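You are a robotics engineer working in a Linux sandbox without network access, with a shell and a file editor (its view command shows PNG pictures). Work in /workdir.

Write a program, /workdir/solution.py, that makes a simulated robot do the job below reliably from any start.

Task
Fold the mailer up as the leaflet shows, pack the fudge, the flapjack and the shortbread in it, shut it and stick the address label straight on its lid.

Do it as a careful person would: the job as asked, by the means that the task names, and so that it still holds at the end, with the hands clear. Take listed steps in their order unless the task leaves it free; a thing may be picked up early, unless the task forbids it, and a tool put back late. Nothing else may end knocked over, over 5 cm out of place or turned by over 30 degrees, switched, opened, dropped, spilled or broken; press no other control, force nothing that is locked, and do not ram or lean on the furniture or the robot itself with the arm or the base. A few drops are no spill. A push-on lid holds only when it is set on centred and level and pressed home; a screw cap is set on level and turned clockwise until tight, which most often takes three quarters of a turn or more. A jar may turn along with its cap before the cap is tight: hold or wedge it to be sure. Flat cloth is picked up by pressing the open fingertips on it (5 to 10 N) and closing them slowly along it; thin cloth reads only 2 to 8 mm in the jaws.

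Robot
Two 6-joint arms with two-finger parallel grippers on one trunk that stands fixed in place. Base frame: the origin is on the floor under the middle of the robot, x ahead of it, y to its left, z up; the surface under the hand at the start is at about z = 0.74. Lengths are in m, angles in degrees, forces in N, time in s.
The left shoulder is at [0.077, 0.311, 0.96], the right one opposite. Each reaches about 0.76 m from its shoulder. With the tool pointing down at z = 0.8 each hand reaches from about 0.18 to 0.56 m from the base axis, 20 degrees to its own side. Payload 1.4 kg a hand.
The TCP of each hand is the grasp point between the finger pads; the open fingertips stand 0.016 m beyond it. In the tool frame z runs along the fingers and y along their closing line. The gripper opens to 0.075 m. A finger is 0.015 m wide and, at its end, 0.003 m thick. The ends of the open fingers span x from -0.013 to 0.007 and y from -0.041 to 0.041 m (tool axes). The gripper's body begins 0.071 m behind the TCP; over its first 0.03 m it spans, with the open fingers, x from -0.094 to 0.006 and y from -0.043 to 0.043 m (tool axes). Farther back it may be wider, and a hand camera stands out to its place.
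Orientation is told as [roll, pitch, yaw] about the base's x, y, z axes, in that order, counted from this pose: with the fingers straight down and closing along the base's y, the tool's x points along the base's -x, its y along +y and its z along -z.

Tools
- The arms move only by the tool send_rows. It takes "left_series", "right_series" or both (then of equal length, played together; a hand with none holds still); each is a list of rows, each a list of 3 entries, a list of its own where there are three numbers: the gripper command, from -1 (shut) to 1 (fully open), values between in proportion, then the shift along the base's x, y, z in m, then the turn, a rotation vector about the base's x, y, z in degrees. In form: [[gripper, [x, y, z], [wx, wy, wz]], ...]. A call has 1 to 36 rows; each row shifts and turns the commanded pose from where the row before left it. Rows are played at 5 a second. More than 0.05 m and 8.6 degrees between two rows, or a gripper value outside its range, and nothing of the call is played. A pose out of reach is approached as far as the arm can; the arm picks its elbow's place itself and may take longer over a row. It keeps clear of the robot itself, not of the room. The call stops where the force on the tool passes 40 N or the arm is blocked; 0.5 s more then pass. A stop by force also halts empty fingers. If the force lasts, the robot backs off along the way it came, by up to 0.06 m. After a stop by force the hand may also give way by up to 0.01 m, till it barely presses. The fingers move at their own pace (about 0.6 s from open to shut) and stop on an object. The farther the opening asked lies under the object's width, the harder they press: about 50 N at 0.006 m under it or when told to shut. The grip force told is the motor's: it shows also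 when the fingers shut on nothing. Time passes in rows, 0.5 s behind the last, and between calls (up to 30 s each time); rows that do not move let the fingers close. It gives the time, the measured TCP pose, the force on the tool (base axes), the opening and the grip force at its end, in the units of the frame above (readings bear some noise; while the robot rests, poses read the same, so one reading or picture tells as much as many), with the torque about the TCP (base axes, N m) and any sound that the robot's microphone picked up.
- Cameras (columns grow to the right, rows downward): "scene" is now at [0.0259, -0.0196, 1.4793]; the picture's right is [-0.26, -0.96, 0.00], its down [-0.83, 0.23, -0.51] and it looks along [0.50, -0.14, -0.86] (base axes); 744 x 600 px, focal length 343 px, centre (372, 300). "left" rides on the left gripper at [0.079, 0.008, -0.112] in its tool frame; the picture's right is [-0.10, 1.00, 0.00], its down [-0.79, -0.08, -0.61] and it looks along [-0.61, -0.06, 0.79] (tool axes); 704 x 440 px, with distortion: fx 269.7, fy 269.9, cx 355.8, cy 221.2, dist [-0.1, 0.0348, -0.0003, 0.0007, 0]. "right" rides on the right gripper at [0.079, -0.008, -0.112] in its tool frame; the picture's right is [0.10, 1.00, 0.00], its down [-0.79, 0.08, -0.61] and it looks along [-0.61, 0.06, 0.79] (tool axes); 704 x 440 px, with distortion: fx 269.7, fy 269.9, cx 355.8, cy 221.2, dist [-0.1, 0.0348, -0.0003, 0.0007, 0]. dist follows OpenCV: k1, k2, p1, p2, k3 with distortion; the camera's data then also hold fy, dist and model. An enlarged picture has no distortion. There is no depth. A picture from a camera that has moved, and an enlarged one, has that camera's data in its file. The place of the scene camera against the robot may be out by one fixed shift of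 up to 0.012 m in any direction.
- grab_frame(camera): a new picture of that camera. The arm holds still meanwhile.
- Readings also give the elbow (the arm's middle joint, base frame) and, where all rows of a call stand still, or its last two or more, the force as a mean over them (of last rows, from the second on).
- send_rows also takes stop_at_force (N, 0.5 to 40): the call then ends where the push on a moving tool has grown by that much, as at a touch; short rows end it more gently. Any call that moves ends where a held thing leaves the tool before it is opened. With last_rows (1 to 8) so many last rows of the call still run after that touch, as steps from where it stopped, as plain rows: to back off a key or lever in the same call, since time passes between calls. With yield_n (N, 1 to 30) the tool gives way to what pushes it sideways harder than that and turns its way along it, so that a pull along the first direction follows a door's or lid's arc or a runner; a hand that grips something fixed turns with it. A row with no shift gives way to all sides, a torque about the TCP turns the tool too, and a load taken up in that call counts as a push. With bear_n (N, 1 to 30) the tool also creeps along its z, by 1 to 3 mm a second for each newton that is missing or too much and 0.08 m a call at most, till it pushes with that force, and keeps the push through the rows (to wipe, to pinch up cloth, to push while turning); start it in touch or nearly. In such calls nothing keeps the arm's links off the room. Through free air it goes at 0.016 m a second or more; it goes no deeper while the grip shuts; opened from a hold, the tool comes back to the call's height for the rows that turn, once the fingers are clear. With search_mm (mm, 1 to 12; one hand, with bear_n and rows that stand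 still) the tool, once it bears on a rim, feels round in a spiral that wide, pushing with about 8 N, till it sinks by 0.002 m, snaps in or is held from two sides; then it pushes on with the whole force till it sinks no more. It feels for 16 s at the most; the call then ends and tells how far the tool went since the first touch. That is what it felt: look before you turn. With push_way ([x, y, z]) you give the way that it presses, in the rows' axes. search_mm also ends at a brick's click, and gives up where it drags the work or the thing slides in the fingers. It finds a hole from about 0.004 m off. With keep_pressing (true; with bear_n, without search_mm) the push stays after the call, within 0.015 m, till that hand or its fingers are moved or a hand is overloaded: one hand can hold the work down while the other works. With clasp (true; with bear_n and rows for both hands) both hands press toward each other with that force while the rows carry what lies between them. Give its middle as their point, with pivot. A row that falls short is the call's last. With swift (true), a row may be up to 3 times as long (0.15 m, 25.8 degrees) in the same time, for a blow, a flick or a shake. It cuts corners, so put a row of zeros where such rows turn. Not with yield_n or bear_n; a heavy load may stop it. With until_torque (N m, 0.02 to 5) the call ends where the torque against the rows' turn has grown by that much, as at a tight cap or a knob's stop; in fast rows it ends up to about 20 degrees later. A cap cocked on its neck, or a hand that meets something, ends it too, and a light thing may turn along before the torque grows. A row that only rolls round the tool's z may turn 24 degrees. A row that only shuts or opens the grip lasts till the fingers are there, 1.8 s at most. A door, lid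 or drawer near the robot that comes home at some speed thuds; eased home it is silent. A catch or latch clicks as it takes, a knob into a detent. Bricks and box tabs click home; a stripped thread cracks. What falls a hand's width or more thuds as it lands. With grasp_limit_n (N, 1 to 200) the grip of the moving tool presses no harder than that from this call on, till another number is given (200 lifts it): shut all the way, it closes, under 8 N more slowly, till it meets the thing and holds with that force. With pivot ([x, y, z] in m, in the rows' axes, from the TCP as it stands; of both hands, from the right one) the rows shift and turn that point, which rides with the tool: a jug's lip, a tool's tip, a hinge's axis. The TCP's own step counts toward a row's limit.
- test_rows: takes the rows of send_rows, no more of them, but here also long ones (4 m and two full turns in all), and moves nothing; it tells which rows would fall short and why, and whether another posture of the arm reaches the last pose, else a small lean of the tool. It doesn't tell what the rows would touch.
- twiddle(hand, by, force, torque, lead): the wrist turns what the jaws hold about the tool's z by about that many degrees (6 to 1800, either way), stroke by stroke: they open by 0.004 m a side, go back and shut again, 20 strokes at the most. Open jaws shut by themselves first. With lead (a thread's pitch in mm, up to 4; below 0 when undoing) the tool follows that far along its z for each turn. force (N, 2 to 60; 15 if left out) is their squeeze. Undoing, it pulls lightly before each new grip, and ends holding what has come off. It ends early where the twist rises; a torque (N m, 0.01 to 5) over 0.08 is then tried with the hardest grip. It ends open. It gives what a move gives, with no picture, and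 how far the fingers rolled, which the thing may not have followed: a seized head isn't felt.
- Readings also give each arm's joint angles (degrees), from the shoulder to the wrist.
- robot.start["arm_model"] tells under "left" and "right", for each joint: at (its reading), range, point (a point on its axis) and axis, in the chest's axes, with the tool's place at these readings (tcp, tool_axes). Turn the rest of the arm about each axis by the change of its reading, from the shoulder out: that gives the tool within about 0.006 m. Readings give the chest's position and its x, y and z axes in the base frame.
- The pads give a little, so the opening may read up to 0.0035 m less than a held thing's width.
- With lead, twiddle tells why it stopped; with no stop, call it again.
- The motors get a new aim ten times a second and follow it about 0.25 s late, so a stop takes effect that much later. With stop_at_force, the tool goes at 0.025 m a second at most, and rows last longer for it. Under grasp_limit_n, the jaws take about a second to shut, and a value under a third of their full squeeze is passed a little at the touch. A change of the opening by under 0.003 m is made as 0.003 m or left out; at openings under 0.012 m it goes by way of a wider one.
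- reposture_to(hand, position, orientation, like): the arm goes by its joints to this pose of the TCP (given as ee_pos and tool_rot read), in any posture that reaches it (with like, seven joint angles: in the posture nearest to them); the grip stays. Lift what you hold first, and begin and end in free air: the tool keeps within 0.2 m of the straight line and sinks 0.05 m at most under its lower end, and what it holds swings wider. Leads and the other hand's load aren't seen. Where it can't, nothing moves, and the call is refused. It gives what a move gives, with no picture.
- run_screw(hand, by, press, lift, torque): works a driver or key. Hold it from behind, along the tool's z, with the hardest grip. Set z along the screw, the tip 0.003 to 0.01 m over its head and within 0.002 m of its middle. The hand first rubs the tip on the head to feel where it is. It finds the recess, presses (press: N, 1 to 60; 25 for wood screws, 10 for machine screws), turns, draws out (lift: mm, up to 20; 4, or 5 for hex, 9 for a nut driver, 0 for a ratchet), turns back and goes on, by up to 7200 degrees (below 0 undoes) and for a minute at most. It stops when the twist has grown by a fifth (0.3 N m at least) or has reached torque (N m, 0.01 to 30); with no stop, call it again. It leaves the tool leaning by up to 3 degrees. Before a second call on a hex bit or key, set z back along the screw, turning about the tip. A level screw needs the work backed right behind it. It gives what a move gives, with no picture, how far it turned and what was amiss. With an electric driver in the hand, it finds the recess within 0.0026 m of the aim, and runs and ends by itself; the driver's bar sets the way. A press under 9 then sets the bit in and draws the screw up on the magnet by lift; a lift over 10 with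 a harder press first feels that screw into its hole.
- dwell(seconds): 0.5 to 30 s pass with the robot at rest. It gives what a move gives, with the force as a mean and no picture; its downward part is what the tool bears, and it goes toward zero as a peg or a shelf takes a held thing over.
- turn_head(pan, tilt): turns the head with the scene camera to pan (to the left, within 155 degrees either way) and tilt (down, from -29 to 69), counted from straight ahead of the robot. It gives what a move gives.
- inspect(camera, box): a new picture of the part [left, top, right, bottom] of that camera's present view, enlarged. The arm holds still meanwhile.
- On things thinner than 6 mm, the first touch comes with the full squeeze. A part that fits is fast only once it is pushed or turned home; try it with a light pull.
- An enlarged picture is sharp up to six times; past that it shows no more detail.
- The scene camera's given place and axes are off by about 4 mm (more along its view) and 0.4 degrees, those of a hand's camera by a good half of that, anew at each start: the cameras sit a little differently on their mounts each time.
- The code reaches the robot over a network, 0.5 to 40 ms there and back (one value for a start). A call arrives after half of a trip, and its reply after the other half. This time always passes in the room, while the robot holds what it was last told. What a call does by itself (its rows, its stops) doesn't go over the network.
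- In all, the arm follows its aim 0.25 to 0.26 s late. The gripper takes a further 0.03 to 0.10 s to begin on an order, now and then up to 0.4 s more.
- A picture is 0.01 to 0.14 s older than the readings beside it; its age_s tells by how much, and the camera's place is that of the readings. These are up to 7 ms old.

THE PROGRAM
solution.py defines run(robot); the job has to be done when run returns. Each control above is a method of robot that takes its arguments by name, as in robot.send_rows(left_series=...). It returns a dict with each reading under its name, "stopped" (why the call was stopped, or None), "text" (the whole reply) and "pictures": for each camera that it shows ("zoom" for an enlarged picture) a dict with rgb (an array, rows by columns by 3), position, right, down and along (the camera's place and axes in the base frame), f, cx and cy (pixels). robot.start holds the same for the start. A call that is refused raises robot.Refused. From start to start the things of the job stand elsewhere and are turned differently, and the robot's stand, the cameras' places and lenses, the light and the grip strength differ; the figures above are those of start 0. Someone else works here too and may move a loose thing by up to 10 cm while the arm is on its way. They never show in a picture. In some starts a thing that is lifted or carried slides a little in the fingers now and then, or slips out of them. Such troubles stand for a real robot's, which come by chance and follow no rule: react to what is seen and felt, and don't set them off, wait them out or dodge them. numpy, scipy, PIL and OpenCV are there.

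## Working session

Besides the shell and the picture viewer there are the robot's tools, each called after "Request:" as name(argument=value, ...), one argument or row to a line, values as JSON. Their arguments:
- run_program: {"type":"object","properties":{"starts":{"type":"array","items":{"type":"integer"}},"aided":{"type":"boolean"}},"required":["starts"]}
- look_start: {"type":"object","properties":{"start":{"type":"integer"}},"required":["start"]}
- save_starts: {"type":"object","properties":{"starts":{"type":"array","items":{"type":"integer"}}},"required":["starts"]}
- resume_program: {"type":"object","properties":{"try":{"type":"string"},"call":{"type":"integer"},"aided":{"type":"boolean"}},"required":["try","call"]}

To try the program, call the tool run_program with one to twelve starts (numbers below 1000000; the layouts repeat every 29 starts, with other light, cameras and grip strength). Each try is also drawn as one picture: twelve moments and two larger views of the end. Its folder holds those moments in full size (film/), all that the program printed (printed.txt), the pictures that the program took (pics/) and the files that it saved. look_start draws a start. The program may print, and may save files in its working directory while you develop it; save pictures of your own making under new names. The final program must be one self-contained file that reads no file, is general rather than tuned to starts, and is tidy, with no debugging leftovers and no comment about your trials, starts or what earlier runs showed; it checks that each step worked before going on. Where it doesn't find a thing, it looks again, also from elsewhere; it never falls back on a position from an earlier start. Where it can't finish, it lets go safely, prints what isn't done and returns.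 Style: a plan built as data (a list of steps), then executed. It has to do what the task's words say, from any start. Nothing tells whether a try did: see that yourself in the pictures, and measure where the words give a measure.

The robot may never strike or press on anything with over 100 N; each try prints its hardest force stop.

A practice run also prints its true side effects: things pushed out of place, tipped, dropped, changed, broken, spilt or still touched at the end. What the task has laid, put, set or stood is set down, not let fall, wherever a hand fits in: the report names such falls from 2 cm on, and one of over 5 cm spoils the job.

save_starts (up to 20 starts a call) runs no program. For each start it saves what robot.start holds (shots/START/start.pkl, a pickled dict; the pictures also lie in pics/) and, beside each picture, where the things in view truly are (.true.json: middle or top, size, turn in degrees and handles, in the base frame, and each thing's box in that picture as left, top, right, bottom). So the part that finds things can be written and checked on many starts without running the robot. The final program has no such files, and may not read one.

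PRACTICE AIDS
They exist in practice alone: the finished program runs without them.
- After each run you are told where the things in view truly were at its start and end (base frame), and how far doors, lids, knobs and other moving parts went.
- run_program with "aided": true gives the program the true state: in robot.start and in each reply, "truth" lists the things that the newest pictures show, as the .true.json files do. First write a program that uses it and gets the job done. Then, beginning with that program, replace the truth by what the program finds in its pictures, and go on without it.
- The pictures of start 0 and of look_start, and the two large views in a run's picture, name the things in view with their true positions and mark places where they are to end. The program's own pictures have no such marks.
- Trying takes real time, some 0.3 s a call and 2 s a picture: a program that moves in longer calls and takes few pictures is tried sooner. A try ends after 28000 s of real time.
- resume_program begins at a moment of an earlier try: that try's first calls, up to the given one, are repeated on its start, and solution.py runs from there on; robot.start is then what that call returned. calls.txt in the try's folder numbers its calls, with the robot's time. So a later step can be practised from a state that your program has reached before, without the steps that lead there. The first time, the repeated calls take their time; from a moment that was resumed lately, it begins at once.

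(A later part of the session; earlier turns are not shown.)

```bash
cd /workdir && sed -n 420,640p src/d_job.py && cat src/dev.py && cat e.py && cat mk sm lq
```

```text
        def hold(angle, lid=0, width=0, force=0):
            grip = Aim(V(s * 22, FLAP + 44, CARD / 2), axes(V(-s * sin(33), -cos(33), 0), s * X), width)
            return self.on('flap', grip, lid=upright + lid, flap=angle)._replace(force=-force * Z)

        astride = hold(16, self.box['lid'] - upright, 50).moved(12 * Y)
        self.move({hand: [astride.moved(V(s * 70, -50, 70)), astride.moved(-45 * astride.R[:, 2])]})
        self.settle(hand)
        self.move({hand: [astride, astride.moved(-6 * Y, width=28), hold(12, 4)]}, step=12, rest=2, grasp_limit_n=200)
        if not 1 < self.arm[hand].width < 5:
            raise Trouble('the tuck flap is not in the jaws')
        self.move({hand: [hold(35, 0, 0, 3), hold(60, -3, 0, 5), hold(80, -6, 0, 5), hold(98, -10, 0, 5)]}, turn=5, rest=1)
        self.wait(6)
        self.move({hand: [hold(78, -4, 0, 3), hold(56), hold(56, 0, 24), hold(56, 0, 24)]})
        free = self.aim(hand)
        self.move({hand: [free.moved(-35 * free.R[:, 2]), free.moved(V(s * 120, -40, 50))]})
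        self.box.update(lid=upright + 2, flap=53.)
        self.park()

    def wing_grip(self, hand, angle, lid=0, width=0):
        s = SIDE[hand]
        wing = 'wing' + 'LR'[s > 0]
        aim = Aim(V(s * 127, LID + 78, CARD / 2), axes(V(-s * cos(37), -sin(37), 0), -Y), width, force=angle / 60 * Z * (width == 0))
        return self.on(wing, aim, **{wing: angle, 'lid': 90 - self.box['back'] + lid})

    def leave_wing(self, hand):
        s, free = SIDE[hand], self.aim(hand)._replace(width=13, force=np.zeros(3))
        clear = free.moved(-34 * free.R[:, 2] + s * 3 * X)
        self.move({hand: [free]}, rest=2)
        self.move({hand: [clear]}, step=15)
        self.move({hand: [clear.moved(V(s * 90, 10, 60), R=spin(Z, s * 45) @ spin(X, -30) @ clear.R)]})

    def lid_point(self, panel, reach, lid, flap=0):
        """A point on the outside of the lid or its flap, that far beyond the crease between them."""
        return self.on(panel, Aim(V(8, FLAP + reach, 0), np.eye(3)), lid=lid, flap=flap).point

    @staticmethod
    def bracket(point, tilt, width, ahead, down, finger=1):
        """The right hand with its front (1) or back (-1) fingertip at that point."""
        return Aim(point, spin(X, tilt) @ spin(Y, 20) @ axes(-Z, X), width, V(-2, finger * width / 2, 18), V(0, ahead, -down))

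    def tuck_wings(self):
        """Turns both wings in at once, so that the mailer itself is not turned, and leads the lid down till they are inside."""
        def both(*steps):
            return {hand: [self.wing_grip(hand, *step) for step in steps] for hand in SIDE}

        def bear(lid, down=0):
            return self.bracket(self.lid_point('flap', 12, lid, 52 + 2 * down), 0, 30, 0, down)

        self.look(lid=8, flap=12)
        astride = both((8, self.box['lid'] + self.box['back'] - 90, 44))
        self.move({hand: [aim.moved(-back * aim.R[:, 2]) for back in (90, 50)] for hand, (aim,) in astride.items()})
        self.settle(*SIDE)
        self.move({hand: [aim, aim._replace(width=0)] for hand, (aim,) in astride.items()}, step=15, rest=2, grasp_limit_n=200)
        if not all(1 < arm.width < 5 for arm in self.arm.values()):
            raise Trouble('a wing is not in the jaws')
        self.move(both((25,), (45,), (65,), (80,), (93,)), turn=5, rest=1)
        self.move(both((93, 12), (92, 24), (91, 33)), step=6, turn=4, rest=1)
        self.box.update(wingL=89., wingR=89., lid=31.)
        self.leave_wing('right')
        self.look(lid=4, flap=8)
        above = bear(self.box['lid'])
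        self.move({'right': [above.moved(V(150, -20, 50)), above.moved(V(0, -10, 40)), above.moved(12 * Z)]})
        self.settle('right')
        self.move({'right': [above, bear(32, 2.5)]}, step=6, rest=1)
        self.leave_wing('left')
        for each in (35, 4), (42, 4), (50, 3):
            self.move({'right': [bear(*each)]}, step=5, rest=1)
        self.insist('right', -Z, 3, 4)
        self.wait(3)
        self.move({'right': [bear(40), bear(36).moved(25 * Z), bear(36).moved(V(150, -20, 50))]}, step=25)
        self.box['lid'] = 36.

    def tuck_flap(self):
        """Folds the flap with one fingertip, and with the other on the lid lowers the flap's edge behind the front wall."""
        hand = 'right'

        def fold(lid, flap, ahead=0, down=0):
            return self.bracket(self.lid_point('flap', 49, lid, flap), max(lid - 42, -5), 66, ahead, down)

        def press(lid, tilt, width, down):
            return self.bracket(self.lid_point('lid', -60, lid), tilt, width, 0, down, -1)

        self.look(lid=6, flap=8)
        lid, flap = self.box['lid'], self.box['flap']
        above = fold(lid, flap)
        self.move({hand: [above.moved(45 * Z), above.moved(14 * Z)]})
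        self.settle(hand)
        self.move({hand: [above]}, step=6)
        for each in ((lid + 1, 75, 0, 2), (lid + 2, 92, 1.3, 2.5), (lid + 3, 105, 2.2, 2.8), (lid + 5, 115, 2.7, 3),
                     (46, 118, 2.5, 3), (52, 117, 2, 3), (58, 115, 1.8, 3), (63, 113, 1.2, 3)):
            self.move({hand: [fold(*each)]}, step=5, rest=1)
        for each in (68, 16, 71, 4), (73, 9, 75, 5), (80, 3, 75, 7), (92, 0, 75, 10):
            self.move({hand: [press(*each)]}, step=5, turn=4, rest=1)
        self.wait(10)
        light = self.aim(hand)._replace(force=np.zeros(3))
        self.move({hand: [light, light.moved(70 * Z)]}, step=15)
        self.park()
        self.look([dict(lid=90., flap=88.), dict(lid=75., flap=85.), dict(lid=58., flap=70.)], lid=4, flap=4)
        if self.box['lid'] < 86:
            raise Trouble('the lid has not stayed shut')
        self.box.update(lid=91., flap=88.)

    # ------------------------------------------------------------ the label
    @staticmethod
    def label_grip(y, z, pitch, slant, width=0):
        """An aim for the tip of the right hand's lower finger, in the frame of a label that lies level."""
        R = spin(X, -pitch) @ axes(V(-sin(slant), cos(slant), 0), -X)
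        return Aim(V(0, y, z), R, width, V(-2, -np.sign(R[2, 1]) * width / 2, 16))

    def peel_label(self):
        """Pinches the label's overhang and peels it off the feeder. Gives the slant at which the fingers hold it."""
        hand, top = 'right', FEEDER[2]
        self.stand_aside(hand)
        label = self.locate_label()
        for _ in range(3):
            feeder = frame_at(*label.middle[:2], atan(label.way[1], label.way[0]) - 90)
            style = max(((45, 15), (45, 10), (55, 15), (45, 20), (58, 20), (45, 5), (58, 27)), key=lambda style: min(5, self.ease(
                hand, [self.label_grip(y, top + z, *style, 36) for y, z in ((-68, -17), (-70, 40), (-30, 0), (-12, 70))], feeder)))
            self.move({hand: [self.label_grip(-70, top + z, *style, 36) for z in (70, 20)]}, feeder, rest=1)
            expected, label = label, find_label(self.hand_view(hand), label.middle, 170, TABLE + top)
            if not label:
                raise Trouble('the label is not ahead of the hand')
            if norm(label.middle - expected.middle) < 12 and label.way @ expected.way > cos(8):
                break
            self.move({hand: [self.label_grip(-70, top + 70, *style, 36)]}, feeder)
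        feeder = frame_at(*label.middle[:2], atan(label.way[1], label.way[0]) - 90)
        self.move({hand: [self.label_grip(-68, top - 17, *style, 36)]}, feeder)
        self.settle(hand)
        self.move({hand: [self.label_grip(-32, top - 17, *style, 36)]}, feeder, step=12, rest=1)
        self.settle(hand)
        self.move({hand: [self.label_grip(-30, top, *style, 36)]}, feeder, step=6, rest=1)
        self.move({hand: [self.label_grip(-30, top, *style, width) for width in (30, 24, 18, 12, 0)]}, feeder, rest=2, grasp_limit_n=200)
        self.move({hand: [self.label_grip(y, top + z, *style) for y, z in ((-22, 22), (-12, 48), (-12, 70))]}, feeder, step=6, rest=1)
        self.move({hand: [self.label_grip(-12, top + 100, *style)]}, feeder)
        return style[1]

    def stick_label(self):
        """Lays the label on the lid from its far end on, pins it while the fingers slide out, and rubs it down."""
        slant, free = self.peel_label(), 68

        def hold(rise, width=0, back=0):
            return self.label_grip(45 - np.sqrt(free ** 2 - min(rise, 45) ** 2) - back, LID_TOP + rise, 30, slant, width).moved(20 * X)

        def rub(x, y, down=0, along=0):
            return Aim(V(20 + x, y, LID_TOP), spin(X, 12) @ spin(Y, -45) @ axes(-Z, -Y), force=V(0, along, -down))

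        self.move({'right': [hold(100), hold(65)]}, rest=1)
        self.settle('right')
        self.move({'right': [hold(rise) for rise in (42, 30, 18, 6)]}, step=6, rest=1)
        self.move({'left': [rub(-120, 30).moved(110 * Z), rub(-12, 30).moved(40 * Z), rub(-12, 30).moved(12 * Z)]})
        self.move({'left': [rub(-12, 30), rub(-12, 30, 5)]}, step=6, rest=2)
        self.move({'right': [hold(6, 20)]}, rest=2)
        self.move({'right': [hold(6, 20, 45)]}, step=6, rest=1)
        self.move({'right': [hold(6, 20, 45).moved(V(60, -10, 70))]})
        self.park('right')
        for x in (0, -20, 20):
            self.move({'left': [self.aim('left').moved(12 * Z, force=np.zeros(3)), rub(x, 38).moved(12 * Z)]})
            self.move({'left': [rub(x, 38, 5), rub(x, 38, 5), rub(x, 34, 5, -2), rub(x, -42, 5, -2), rub(x, -42, 5)]}, step=10)
        self.move({'left': [rub(20, -42), rub(20, -42).moved(70 * Z)]}, step=15)
        self.park()
        self.look(lid=2)
        middle = self.frame.out(rub(0, 0)).point
        label = find_label(self.zoom(middle, 130), middle, 110, middle[2])
        if not label:
            raise Trouble('the label is not on the lid')
        print(f'The label lies {abs(atan(*(label.way @ self.frame.R)[:2])):.1f} degrees off straight.')


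PLAN = (
    ('find the mailer and the things round it', Job.survey),
    ('raise the front wall', Job.raise_front),
    ('raise the back wall', Job.fold_back),
    ('crease the back wall', Job.set_back),
    ('turn in the left ears', Job.fold_ears, 'left'),
    ('roll in the left wall', Job.roll_side, 'left'),
    ('turn in the right ears', Job.fold_ears, 'right'),
    ('roll in the right wall', Job.roll_side, 'right'),
    ('bring the mailer to the sweets', Job.bring_to_sweets),
    ('pack the fudge', Job.pack, 'fudge', 35),
    ('pack the flapjack', Job.pack, 'flapjack', -35),
    ('make room between them', Job.spread),
    ('pack the shortbread', Job.pack, 'shortbread', 0),
    ('bring the mailer between the hands', Job.bring_to_hands),
    ('fold the tuck flap', Job.fold_flap),
    ('tuck in the wings', Job.tuck_wings),
    ('tuck in the flap and shut the lid', Job.tuck_flap),
    ('stick the label on', Job.stick_label),
)
TRIES = 3


def attempt(job, what, step, *details):
    """Carries out a step; after trouble the hands let go and it is begun anew."""
    for _ in range(TRIES):
        try:
            step(job, *details)
            return True
        except (Trouble, job.robot.Refused) as trouble:
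            print(f'Trying to {what}: {trouble}.')
            job.withdraw()
    return False


def run(robot):
    job = Job(robot)
    for k, step in enumerate(PLAN):
        if not attempt(job, *step):
            print('Not done:', '; '.join(what for what, *_ in PLAN[k:]))
            return
    print('The mailer is folded, packed, shut and labelled.')
import json, pickle, base64, traceback, time
np.set_printoptions(precision=1, suppress=True, linewidth=220)
LOG = open('log.txt', 'a')
def log(*a): print(*a, file=LOG, flush=True)
TN={'front':'front wall','back':'back wall','lid':'lid','flap':'tuck flap'}
for S_,s_ in(('R','right'),('L','left')):
    for a_,b_ in(('fear','front ear'),('bear','back ear'),('wing','lid wing'),('outer','outer wall'),('top','wall top'),('inner','inner wall')): TN[a_+S_]=s_+' '+b_
TR={'mailer '+v:k for k,v in TN.items()}
class Spy:
    def __init__(s, robot, n=0): s.r, s.n, s.start, s.Refused, s.T, s.last, s.said = robot, n, robot.start, robot.Refused, {}, None, ''
    def __getattr__(s, name):
        def call(**k):
            r = s.last = getattr(s.r, name)(**k); s.n += 1
            s.seen = r.get('truth') or []
            for x in s.seen: s.T[x['name']] = x
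            if 'clock' in r: s.clock = r['clock']
            if 'click' in r.get('text','') or 'thud' in r.get('text',''): log(s.n,'  SOUND',[l for l in r['text'].split('\n') if 'click' in l or 'thud' in l],[k for k in r if 'ound' in k or 'hear' in k])
            if r.get('stopped'): log(s.n, '  STOP', r['stopped'][:70])
            return r
        return call
    def truth(s):
        o = []
        for x in s.seen:
            if x['name'] == 'mailer': o.append('M(%d %d %d|%g t%g)' % (*(np.array(x['centre']) * 1e3 - [0, 0, 741]).round(), x['yaw'], x['tilt']))
            elif x['name'] in TINTS and 'mailer' in s.T:
                m = s.T['mailer']; v = (np.array(x['centre']) - m['centre']) * 1e3 @ spin(Z, m['yaw'])
                if norm(v) < 150: o.append('%s(%.0f %.0f %.0f|%.0f t%g)' % (x['name'][:3], *v, (x['yaw'] - m['yaw']) % 180 - 90, x.get('tilt', 0)))
            elif x['name'] == 'address label': o.append('LAB(%d %d %d|%g t%g)' % (*(np.array(x['centre']) * 1e3).round(), x['yaw'], x['tilt']) + str(x.get('foot_top_z')))
            elif 'now' in x and abs(x['now']) > 1.5: o.append('%s=%.0f' % (TR.get(x['name'], x['name']), x['now']))
        d = {x['name']: x for x in s.seen}
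        if 'mailer back wall' not in d and 'mailer lid' in d and 'mailer' in d and abs(d['mailer lid']['now']) < 8:
            m = d['mailer']; v = (np.array(d['mailer lid']['centre']) - m['centre']) * 1e3
            o.append('back~%.0f' % atan(v[2], v @ spin(Z, m['yaw']) @ Y - BACK))
        return ' '.join(o)
def brief(b): return '(%.1f %.1f|%.1f) ' % (b['x'], b['y'], b['yaw']) + ' '.join('%s=%.0f' % (k, b[k]) for k in FLAT if abs(b[k]) > 1.5)
_fit = fit
def fit(view, box, slack, *a, **k):
    r = _fit(view, box, slack, *a, **k)
    if 'ex' not in slack and not QUIET: log('   fit', brief(r[0]), 'q%.2f' % r[2], ' '.join('%s~%.1f' % kv for kv in r[3].items() if kv[1] > 1.5))
    return r
class Dev(Job):
    quiet = False
    def move(s, paths, *a, **k):
        import sys
        f = sys._getframe(1); s.robot.r.tag = tag = '%s:%d' % (f.f_code.co_name, f.f_lineno)
        try: return Job.move(s, paths, *a, **k)
        finally:
            r = s.robot.last; M = s.frame.R if s.box else np.eye(3)
            extra = [l[:160] for l in r['text'].split('\n') if l and not l.startswith(('left_', 'right_', 'chest', 'head', 'stopped', 'clock', 'left joints', 'right joints'))]
            o = []
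            for h in paths:
                a = s.arm[h]; m = -a.miss()
                o.append(f"{h[0]} {m[:3] @ M}{m[3:] @ M} F{(a.force @ M).round().astype(int)} w{a.width:.1f}/{r[h + '_grasp_force']:.0f}")
                if LAG: o.append('lag%s' % np.round(arm_shape(h, *a.told)[0] - arm_shape(h, *a.read)[0], 2).tolist() + str(arm_shape(h, *a.read)[0].round().astype(int)))
            if tag.split(':')[0] not in ('park', 'calibrate') or extra or LAG: log(s.robot.n, '%.0fs' % r['clock'], tag, *o, *extra, s.robot.truth())
            if f.f_code.co_name in PEEK and s.box:
                cam = PEEK[f.f_code.co_name]
                if cam == 'scene': Job.zoom(s, s.frame.origin + s.frame.R @ V(0, 20, 40), 200)
                else: s.robot.grab_frame(camera=cam if cam in SIDE else list(paths)[0])
    def zoom(s, *a):
        v = Job.zoom(s, *a); log(s.robot.n, '  zoom', s.robot.truth()); return v
    def wait(s, t): Job.wait(s, t); log(s.robot.n, 'wait', t, s.robot.truth())
    def calibrate(s):
        Job.calibrate(s)
        log('cal', *[(a.offsets, a.mount) for a in s.arm.values()], s.scene_shift, brief(s.box))
    def save(s, name):
        d = {k: v for k, v in s.__dict__.items() if k not in ('robot', 'arm', 'overview')}
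        d['arm'] = {h: dict(a.__dict__, aim=tuple(a.aim)) for h, a in s.arm.items()}
        d['grips'] = {h: (p, tuple(a)) for h, (p, a) in s.grips.items()}
        d['blocks'] = [tuple(b) for b in s.blocks]
        d['overview'] = {k: v for k, v in s.overview.items() if k != 'rgb'}
        pickle.dump((s.robot.n, d), open('state_%s.pkl' % name, 'wb')); log('== saved', name, 'at call', s.robot.n, '%.0fs' % s.robot.clock, s.robot.truth())
    def load(s, blob):
        s.robot.n, d = pickle.loads(base64.b64decode(blob))
        for h, a in d.pop('arm').items(): s.arm[h].__dict__.update(a, aim=Aim(*a['aim']))
        s.__dict__.update(d); s.blocks = [Block(*b) for b in s.blocks]; s.box = dict(FLAT, **s.box); s.grips = {h: (p, Aim(*a)) for h, (p, a) in s.grips.items()}; s.overview['rgb'] = np.zeros((600, 744, 3), np.uint8)
LAG = QUIET = False
PEEK = {}
LAST = 99
for _n in ('find_sweet', 'find_label'):
    def _w(f, n):
        def g(*a):
            r = f(*a); log('   ', n, a[1] if n == 'find_sweet' else '', r and (r.middle, round(float(atan(r.way[1], r.way[0]))), round(float(r.misfit), 1))); return r
        return g
    globals()[_n] = _w(globals()[_n], _n)
def steps(g, first):
    for k, (what, step, *details) in enumerate(PLAN):
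        if not first <= k <= LAST: continue
        def spied(job, *d):
            try: step(job, *d)
            except Exception as e: log('!! step', k, what, [(f.name, f.lineno) for f in traceback.extract_tb(e.__traceback__)][1:], repr(e)[:200]); raise
        if not attempt(g, what, spied, *details): return log('GAVE UP at', k)
        g.save('%02d' % k)
def run(robot):
    g = DEV(Spy(robot))
    try:
        if STATE: g.load(STATE)
        main(g)
    except Exception:
        import sys; e = sys.exc_info(); log('EXC', [(f.name, f.lineno) for f in traceback.extract_tb(e[2])], repr(e[1])); print(repr(e[1]))
def main(g): steps(g, FIRST)
DEV = Dev
TRIES=1
#!/usr/bin/env python3
"""mk [RUN STATE]: builds the development solution.py, optionally from a saved state"""
import os,sys,glob,base64,pickle
st=None
if len(sys.argv)>2:
    d=glob.glob(f'/workdir/runs/{sys.argv[1]}*/state_{sys.argv[2]}.pkl')[0]; b=open(d,'rb').read(); st=base64.b64encode(b).decode(); print('resume',d.split('/')[3],pickle.loads(b)[0])
open('/workdir/solution.py','w').write(''.join(open('/workdir/'+f).read() for f in('src/a_arm.py','src/b_vis.py','src/c_rig.py','src/d_job.py','src/dev.py',os.environ.get('E','e.py')))+'\nSTATE=%r\nFIRST=%d\n'%(st,int(sys.argv[2])+1 if st and sys.argv[2].isdigit() else 0))
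#!/usr/bin/env python3
"""sm [RUN..]: one line for each step of these runs (default: the newest)"""
import sys,glob,re,os
ds=sorted(glob.glob('/workdir/runs/*'))
ds=[d for d in ds if any(os.path.basename(d).startswith(a) for a in sys.argv[1:])] or ds[-1:]
for d in ds:
    print('#',os.path.basename(d))
    for l in open(d+'/log.txt'):
        if re.match(r'==|!!|GAVE|EXC',l) or 'STOP' in l or 'out of reach' in l or 'thud' in l:
            l=re.sub(r'(fear[LR]|bear[LR]|outer[LR]|top[LR]|inner[LR]|wing[LR]|front|back)=(8[6-9]|9[0-4]) ?','',l.strip()); l=re.sub(r'back~\d*|saved |at call |\[0\.8\d*, 0\.8\d*\]','',l)
            k=re.match(r'== (\d+)',l)
            if k and int(k.group(1))<17: l=re.sub(r'LAB\([^)]*\) ?','',l)
            if k and int(k.group(1)) not in(12,13,17): l=re.sub(r'(fud|fla|sho)\([^)]*\) ?','',l) if int(k.group(1)) not in (9,10,11) else l
            print(' ',l[:230])
#!/bin/bash
# lq [run] [regex to drop]: compact log
d=/workdir/runs/$1; [ -d $d ] || d=$(ls -d /workdir/runs/$1* | tail -1); echo $d
sed -E 's/LAB\([^)]*\)\[[^]]*\] ?//; s/(fear[LR]|bear[LR]|outer[LR]|top[LR]|inner[LR])=(87|88|89|90|91|92|93) ?//g; s/stops so far[^N]*N //; s/\[ +/[/g; s/  +/ /g; s/\. / /g; s/\.\]/]/g; s/ t0\)/)/' $d/log.txt | grep -v -E "settle|zoom|SOUND|${2:-zzz}" | cut -c1-${W:-190}
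```

```bash
cd /workdir && cat src/b_vis.py
```

```text
# ---------------------------------------------------------------- the mailer's shape
CARD = 3.0
TABLE = 740.0
FRONT, BACK = -61.3, 61.3


def mirrored(half):
    return half + [(-x, y) for x, y in reversed(half)]


def blank_panels():
    """name: (parent, hinge point, direction from the hinge outward, outline), all as the blank lies flat."""
    notch = [(10 * cos(a), -130 + 10 * sin(a)) for a in (0, 30, 60, 80)]
    corner = [(62.3 + 20 * cos(a), 292 + 20 * sin(a)) for a in (0, 30, 60, 90)]
    panels = {
        'base': (None, (0, 0), (0, 1), mirrored([(98.3, -61.3), (98.3, 61.3)])),
        'front': ('base', (0, -61.3), (0, -1), mirrored([(95, -61.3), (95, -130)] + notch)),
        'back': ('base', (0, 61.3), (0, 1), mirrored([(95, 61.3), (95, 131)])),
        'lid': ('back', (0, 131), (0, 1), mirrored([(86.8, 131), (86.8, 249.4)])),
        'flap': ('lid', (0, 249.4), (0, 1), mirrored([(82.3, 249.4)] + corner)),
    }
    ear = [(95, 128.5), (130.6, 124.5), (152.9, 112), (152.9, 67), (149.4, 63.5), (95, 63.5)]
    wing = [(86.8, 242.5), (146.8, 221), (146.8, 183.5), (134, 165), (121.6, 149.3), (106.7, 138), (94.3, 134), (86.8, 134)]
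    for side, s in (('R', 1), ('L', -1)):
        for name, parent, x, outline in (
                ('fear', 'front', 95, [(u, -v) for u, v in ear]), ('bear', 'back', 95, ear), ('wing', 'lid', 86.8, wing),
                ('outer', 'base', 98.3, [(98.3, -62.5), (167.3, -62.5), (167.3, 62.5), (98.3, 62.5)]),
                ('top', 'outer' + side, 167.3, [(167.3, -61), (174.2, -61), (174.2, 61), (167.3, 61)]),
                ('inner', 'top' + side, 174.2, [(174.2, -58.8), (241.5, -55.8), (241.5, 55.8), (174.2, 58.8)])):
            panels[name + side] = (parent, (s * x, 0), (s, 0), [(s * u, v) for u, v in outline])
    return panels


PANELS = blank_panels()
NAMES = list(PANELS)
FLAT = dict.fromkeys(NAMES[1:] + ['z', 'roll', 'pitch'], 0.)
SLOTS = [[(sx * x, sy * y) for x, y in ((89.4, 19.6), (94.3, 19.6), (94.3, 44.9), (89.4, 44.9))] for sx in (1, -1) for sy in (1, -1)]


def panel_masks():
    masks = np.zeros((len(NAMES), 700, 700), np.uint8)
    for mask, name in zip(masks, NAMES):
        cv2.fillPoly(mask, [np.int32((np.array(PANELS[name][3]) + 350) * 16)], 1, shift=4)
    return masks


MASKS = panel_masks()


def edge_samples(step=7.0):
    """Points on the cut edges and creases: panel, place on the flat blank, outward normal, and the crease's child panel (-1: cut)."""
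    rows = []
    for k, name in enumerate(NAMES):
        for hole, outline in enumerate([PANELS[name][3]] + (SLOTS if name == 'base' else [])):
            outline = np.array(outline, float)
            sense = np.sign(cv2.contourArea(np.float32(outline), True)) * (-1 if hole else 1)
            for a, b in zip(outline, np.roll(outline, -1, 0)):
                length = np.linalg.norm(b - a)
                normal = sense * V(b[1] - a[1], a[0] - b[0]) / length
                count = max(1, round(length / step))
                for u in (np.arange(count) + .5) / count:
                    p = a + u * (b - a)
                    x, y = np.int32(np.round(p + normal * 1.5 + 350))
                    joined = [j for j in np.flatnonzero(MASKS[:, y, x]) if j != k and not hole
                              and (PANELS[NAMES[j]][0] == name or PANELS[name][0] == NAMES[j])]
                    rows.append((k, *p, *normal, max(joined[0], k) if joined else -1))
    rows = np.array(rows)
    zero = np.zeros((len(rows), 1))
    return rows[:, 0].astype(int), np.c_[rows[:, 1:3], zero], np.c_[rows[:, 3:5], zero], rows[:, 5].astype(int)


EDGE_PANEL, EDGE_POINT, EDGE_NORMAL, EDGE_CREASE = edge_samples()


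def place_panels(box):
    """Rotation and shift of every panel in the base frame. A box is its place, its roll, its pitch on the front crease and its crease angles."""
    turn, pitch = spin(Z, box['yaw']) @ spin(Y, box['roll']), spin(X, box['pitch'])
    Rs, ts = [turn @ pitch], [V(box['x'], box['y'], TABLE + box['z']) + turn @ (Z * CARD / 2 + (Y - pitch @ Y) * FRONT)]
    for name in NAMES[1:]:
        parent, (hx, hy), (ox, oy), _ = PANELS[name]
        j, hinge, fold = NAMES.index(parent), V(hx, hy, 0), spin((oy, -ox, 0), box[name])
        Rs.append(Rs[j] @ fold)
        ts.append(ts[j] + Rs[j] @ (hinge - fold @ hinge))
    return np.array(Rs), np.array(ts)


def first_hit(Rs, ts, eye, rays):
    """Distance along each ray to the nearest panel, and that panel."""
    e = np.einsum('kji,kj->ki', Rs, eye - ts)[:, None]
    d = np.einsum('kji,nj->kni', Rs, rays)
    far = -e[..., 2] / np.where(abs(d[..., 2]) < 1e-6, 1e-6, d[..., 2])
    xy = np.clip(np.round(e[..., :2] + far[..., None] * d[..., :2] + 350), 0, 699).astype(int)
    far[(far < 0) | (MASKS[np.arange(len(Rs))[:, None], xy[..., 1], xy[..., 0]] == 0)] = np.inf
    return far.min(0), far.argmin(0)


# ---------------------------------------------------------------- pictures
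class View:
    """A picture with its camera; lengths in mm."""

    def __init__(self, pic):
        self.eye = np.array(pic['position']) * 1e3
        u, _, w = np.linalg.svd(np.array([pic['right'], pic['down'], pic['along']], float))
        self.R = u @ w
        self.f = V(pic['f'], pic.get('fy') or pic['f'])
        self.centre = V(pic['cx'], pic['cy']) - .5
        self.dist = pic['dist'] if pic.get('dist') is not None else [0] * 5
        self.rgb = np.asarray(pic['rgb'])
        c = np.log(cv2.GaussianBlur(np.float32(self.rgb), (0, 0), .7) + 6)
        self.light, self.warm = c @ np.float32([.35, .5, .15]), c[..., 0] - c[..., 2]

    def project(self, points, shift=np.zeros(6)):
        d = (points - self.eye - shift[:3]) @ (self.R @ Rw(shift[3:]).T).T
        z = np.maximum(d[..., 2], 1)
        x, y = np.clip(d[..., 0] / z, -5, 5), np.clip(d[..., 1] / z, -5, 5)
        k1, k2, p1, p2, k3 = self.dist
        r2 = x * x + y * y
        s = 1 + r2 * (k1 + r2 * (k2 + r2 * k3))
        return np.stack([x * s + 2 * p1 * x * y + p2 * (r2 + 2 * x * x), y * s + p1 * (r2 + 2 * y * y) + 2 * p2 * x * y], -1) * self.f + self.centre

    def move(self, shift):
        self.eye, self.R = self.eye + shift[:3], self.R @ Rw(shift[3:]).T

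    def inside(self, uv, margin=4):
        return (uv > margin).all(-1) & (uv < V(*self.rgb.shape[1::-1]) - margin - 1).all(-1)

    def sample(self, image, uv):
        uv = np.float32(uv).reshape(len(uv), -1, 2)
        return cv2.remap(image, uv[..., 0], uv[..., 1], cv2.INTER_LINEAR, borderMode=cv2.BORDER_REPLICATE)


def visible_edges(view, box):
    """The edge samples that the view can see: index, place on the panel, and what sort of mark each makes."""
    Rs, ts = place_panels(box)
    R, t = Rs[EDGE_PANEL], ts[EDGE_PANEL]
    p = np.einsum('nij,nj->ni', R, EDGE_POINT) + t
    out = np.einsum('nij,nj->ni', R, EDGE_NORMAL)
    ray = p - view.eye
    far = np.linalg.norm(ray, axis=1)
    ray /= far[:, None]
    across = np.cross(np.cross(R[:, :, 2], out), ray)
    across *= (np.sign((across * out).sum(1)) / np.linalg.norm(across, axis=1).clip(1e-6))[:, None]
    bend = np.array([0] + [abs(box[n]) for n in NAMES[1:]] + [999])[EDGE_CREASE]
    front = np.sign(-(ray * R[:, :, 2]).sum(1))
    lift = np.where(bend == 999, np.sign((across * R[:, :, 2]).sum(1)), front) * CARD / 2
    inner_far, inner = first_hit(Rs, ts, view.eye, ray - across * (2 / far)[:, None])
    outer_far, _ = first_hit(Rs, ts, view.eye, ray + across * (4 / far)[:, None])
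    good = (inner == EDGE_PANEL) & np.isfinite(inner_far) & (abs((ray * R[:, :, 2]).sum(1)) > .12) & view.inside(view.project(p))
    good &= (bend > 12) | (EDGE_CREASE == EDGE_PANEL)
    kind = np.where(bend <= 12, 2, np.isfinite(outer_far) * 1)
    return np.flatnonzero(good), (EDGE_POINT + lift[:, None] * Z)[good], across[good], kind[good]


def edge_evidence(view, uv, normal, kind, reach):
    """How much each place along each sample's normal looks like that sample's edge."""
    steps = np.arange(-reach - 8, reach + 9)
    along = np.c_[-normal[:, 1], normal[:, 0]]
    grid = uv[:, None, None] + steps[:, None] * normal[:, None, None] + V(-3, -1.5, 0, 1.5, 3)[:, None, None] * along[:, None, None]
    light, warm = (view.sample(image, grid).reshape(grid.shape[:3]).mean(1) for image in (view.light, view.warm))

    def mean(profile, a, b):
        return sum(profile[:, 8 + k:len(steps) - 8 + k] for k in range(a, b + 1)) / (b - a + 1)

    def soft(x):
        return x * x / (1 + x * x)

    sharp = abs(mean(light, 1, 2) - mean(light, -2, -1) - .3 * (mean(light, 4, 5) - mean(light, -5, -4)))
    tint = mean(warm, 1, 4) - mean(warm, -4, -1)
    groove = np.minimum(mean(light, 5, 7), mean(light, -7, -5)) - mean(light, -1, 1)
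    card = mean(warm, -6, -3)
    usual = np.median(card[:, reach][card[:, reach] > .25]) if (card[:, reach] > .25).any() else .5
    clear = (np.minimum(card, mean(warm, 5, 8)) > usual - .3) & (card < usual + .25)
    score = np.choose(kind[:, None], [.75 * soft(np.maximum(tint, 0) / .09) + .35 * soft(sharp / .08), .8 * soft(sharp / .07), .5 * soft(np.maximum(groove, 0) / .035)])
    raw = np.choose(kind[:, None], [np.maximum(tint, 0) / .09 + .5 * sharp / .08, sharp / .07, groove])
    peak = np.ones_like(score, bool)
    peak[:, 1:-1] = (raw[:, 1:-1] >= raw[:, :-2]) & (raw[:, 1:-1] >= raw[:, 2:])
    peak[:, [0, -1]] = False
    a, b, c = np.roll(raw, 1, 1), raw, np.roll(raw, -1, 1)
    place = steps[8:-8] + np.clip(.5 * (a - c) / np.minimum(a - 2 * b + c, -1e-9), -.5, .5)
    return score * clear * peak, place, clear[:, reach]


CAMERA = ('ex', 'ey', 'ez', 'wx', 'wy', 'wz')


def fit(view, box, slack, widths=(10, 6, 3, 1.5, 1.2)):
    """Pulls the model onto the picture's edges. slack: how far each free number may be off. Gives the box, the camera's shift, the share of edges found and each number's doubt."""
    keys, sigma = list(slack), V(*slack.values())
    x = np.zeros(len(keys))

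    def state(x):
        change = dict(zip(keys, x))
        return {k: v + change.get(k, 0) for k, v in box.items()}, V(*[change.get(k, 0) for k in CAMERA])

    def places(x, index, local):
        moved, shift = state(x)
        Rs, ts = place_panels(moved)
        return np.einsum('nij,nj->ni', Rs[EDGE_PANEL[index]], local) + ts[EDGE_PANEL[index]], shift

    for width in widths:
        moved, shift = state(x)
        seen = copy.copy(view)
        seen.move(shift)
        index, local, across, kind = visible_edges(seen, moved)
        if len(index) < 10:
            return moved, shift, 0., dict(slack)
        p, _ = places(x, index, local)
        uv = seen.project(p)
        tangent = seen.project(p + np.cross(across, p - seen.eye) / 300) - uv
        normal = np.c_[-tangent[:, 1], tangent[:, 0]] / np.linalg.norm(tangent, axis=1).clip(1e-9)[:, None]
        normal *= np.sign(((seen.project(p + across) - uv) * normal).sum(1))[:, None]
        score, place, clear = edge_evidence(view, uv, normal, kind, int(3 * width) + 2)
        J = np.array([((view.project(*places(x + e * .1, index, local)) - uv) * normal).sum(1) / .1 for e in np.eye(len(x))]).T
        dx = np.zeros(len(x))
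        for _ in range(8):
            w = score ** 2 * np.exp(-.5 * ((place - (J @ dx)[:, None]) / width) ** 2)
            total = w.sum(1)
            aim, trust = (w * place).sum(1) / (total + 1e-9), total / (total + .08)
            H = J.T @ (J * trust[:, None]) / (4 * width ** 2) + np.diag(sigma ** -2)
            dx = np.linalg.solve(H, J.T @ (trust * aim) / (4 * width ** 2) - x / sigma ** 2)
        x += dx
    return (*state(x), trust[clear].sum() / max(clear.sum(), 30), dict(zip(keys, np.sqrt(np.diag(np.linalg.inv(H))))))


def plan_view(view, image, height, step=4):
    """The picture as seen from straight above, at that height: the image, and the base-frame place of each cell."""
    places = np.stack(np.meshgrid(np.arange(60, 900, step), np.arange(-700, 700, step), [height], indexing='ij'), -1)[:, :, 0].astype(float)
    uv = view.project(places)
    return np.where(view.inside(uv, 0), view.sample(image, uv), 0), places


def search_blank(view):
    """The place and turn at which the flat blank best covers the card-coloured part of the table."""
    warm, places = plan_view(view, view.warm, TABLE + CARD)
    wood = np.percentile(warm[(warm > .35) & (abs(places[..., 1]) < 450)], 70)
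    card, table = (np.float32(np.exp(-((warm - level) / .12) ** 2)) for level in (wood - .27, wood))
    card, table = (cv2.copyMakeBorder(image, 90, 90, 90, 90, cv2.BORDER_CONSTANT) for image in (card, table))
    best = -np.inf, None
    for yaw in range(-141, -38, 3):
        shape = np.zeros((181, 181), np.float32)
        for *_, outline in PANELS.values():
            cv2.fillPoly(shape, [np.int32((np.array(outline) @ spin(Z, yaw)[:2, :2].T / 4 + 90)[:, ::-1] * 16)], 1, shift=4)
        rim = cv2.dilate(shape, np.ones((13, 13))) - shape
        score = cv2.matchTemplate(card - table, shape - 1.5 * rim, cv2.TM_CCORR)
        cell = np.unravel_index(score.argmax(), score.shape)
        if score[cell] > best[0]:
            best = score[cell], dict(FLAT, x=places[cell][0], y=places[cell][1], yaw=float(yaw))
    return best[1]


# ---------------------------------------------------------------- the sweets and the label
SWEET = V(90, 48, 16)
BOARD = 8.0
LABEL = V(90, 60, 0)
FEEDER = V(118, 120, 75)
# For each carton, the mix of log red, green and blue that sets it off from wood, card and white, and by how much.
TINTS = {'fudge': (V(1, -2, 1), .23), 'flapjack': (V(-.7, 1.7, -1), .19), 'shortbread': (V(-1, .7, .3), .37)}
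Found = namedtuple('Found', 'middle way misfit')


class Plan:
    """Part of a picture as seen from straight above, at one height."""

    def __init__(self, view, centre, radius, height, step=1.5):
        steps = np.arange(-radius, radius, step)
        self.view, self.step = view, step
        self.places = np.stack(np.meshgrid(centre[0] + steps, centre[1] + steps, [height], indexing='ij'), -1)[:, :, 0]
        uv = view.project(self.places)
        self.seen = view.inside(uv, 1) & ((self.places - view.eye) @ view.R[2] > 20)
        self.logs = np.log(cv2.GaussianBlur(view.sample(np.float32(view.rgb), uv), (0, 0), 1) + 6)
        self.wood = self.seen & (self.logs @ V(1, 0, -1) > .3)

    def over_wood(self, mix):
        """By how much each cell exceeds the table's wood in that mix of log red, green and blue."""
        return (self.logs - (np.median(self.logs[self.wood], 0) if self.wood.any() else 0)) @ mix

    def blocks(self, mask, size):
        """The patches of the mask that are outlined like a block of that size with its top at this height; the best first."""
        mask = cv2.morphologyEx(cv2.morphologyEx(np.uint8(mask & self.seen), cv2.MORPH_OPEN, np.ones((2, 2))), cv2.MORPH_CLOSE, np.ones((5, 5)))
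        directions = np.array([(cos(a), sin(a)) for a in range(0, 360, 10)])
        A, yaws = np.c_[directions, np.ones(len(directions))], np.arange(0, 180, .5)
        reaches = np.array([abs(directions @ spin(Z, yaw)[:2, :2]) @ size[:2] / 2 for yaw in yaws]).T
        top, eye, found = self.places[0, 0, 2], self.view.eye, []
        for outline in cv2.findContours(mask, cv2.RETR_EXTERNAL, cv2.CHAIN_APPROX_NONE)[0]:
            if .55 < cv2.contourArea(cv2.convexHull(outline)) * self.step ** 2 / size[0] / size[1] < 2.5:
                points = self.places[outline[:, 0, 1], outline[:, 0, 0], :2]
                foot = (eye[:2] - points.mean(0)) * size[2] / (eye[2] - top + size[2])
                rest = ((points @ directions.T).max(0) - np.maximum(directions @ foot, 0))[:, None] - reaches
                x = np.linalg.lstsq(A, rest, rcond=None)[0]
                misfit = np.hypot(np.std(rest - A @ x, 0), (x[2] + 1) / 2)
                k = misfit.argmin()
                found.append(Found(V(x[0, k], x[1, k], top - size[2] / 2), V(cos(yaws[k]), sin(yaws[k]), 0), misfit[k]))
        return sorted((each for each in found if each.misfit < 3.5), key=lambda each: each.misfit)


def find_sweet(view, name, centre, radius, floor):
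    plan, (mix, contrast) = Plan(view, centre, radius, floor + SWEET[2]), TINTS[name]
    return next(iter(plan.blocks((plan.over_wood(mix) > contrast) & (plan.logs.max(-1) > np.log(50)), SWEET)), None)


def find_label(view, centre, radius, height):
    """The white label, with its way pointing from the robot. Its print is filled in, and the feeder's thin bright bar is left out."""
    plan = Plan(view, centre, radius, height)
    white = cv2.morphologyEx(np.uint8((plan.over_wood(V(-.5, 0, 1.5)) > .55) & (plan.over_wood(V(1, 0, 0)) > -.3)), cv2.MORPH_CLOSE, np.ones((5, 5)))
    cv2.fillPoly(white, cv2.findContours(white, cv2.RETR_EXTERNAL, cv2.CHAIN_APPROX_NONE)[0], 1)
    for found in plan.blocks(cv2.morphologyEx(white, cv2.MORPH_OPEN, cv2.getStructuringElement(cv2.MORPH_ELLIPSE, (9, 9))) > 0, LABEL):
        return found._replace(way=found.way * np.sign(found.way[0]))
```

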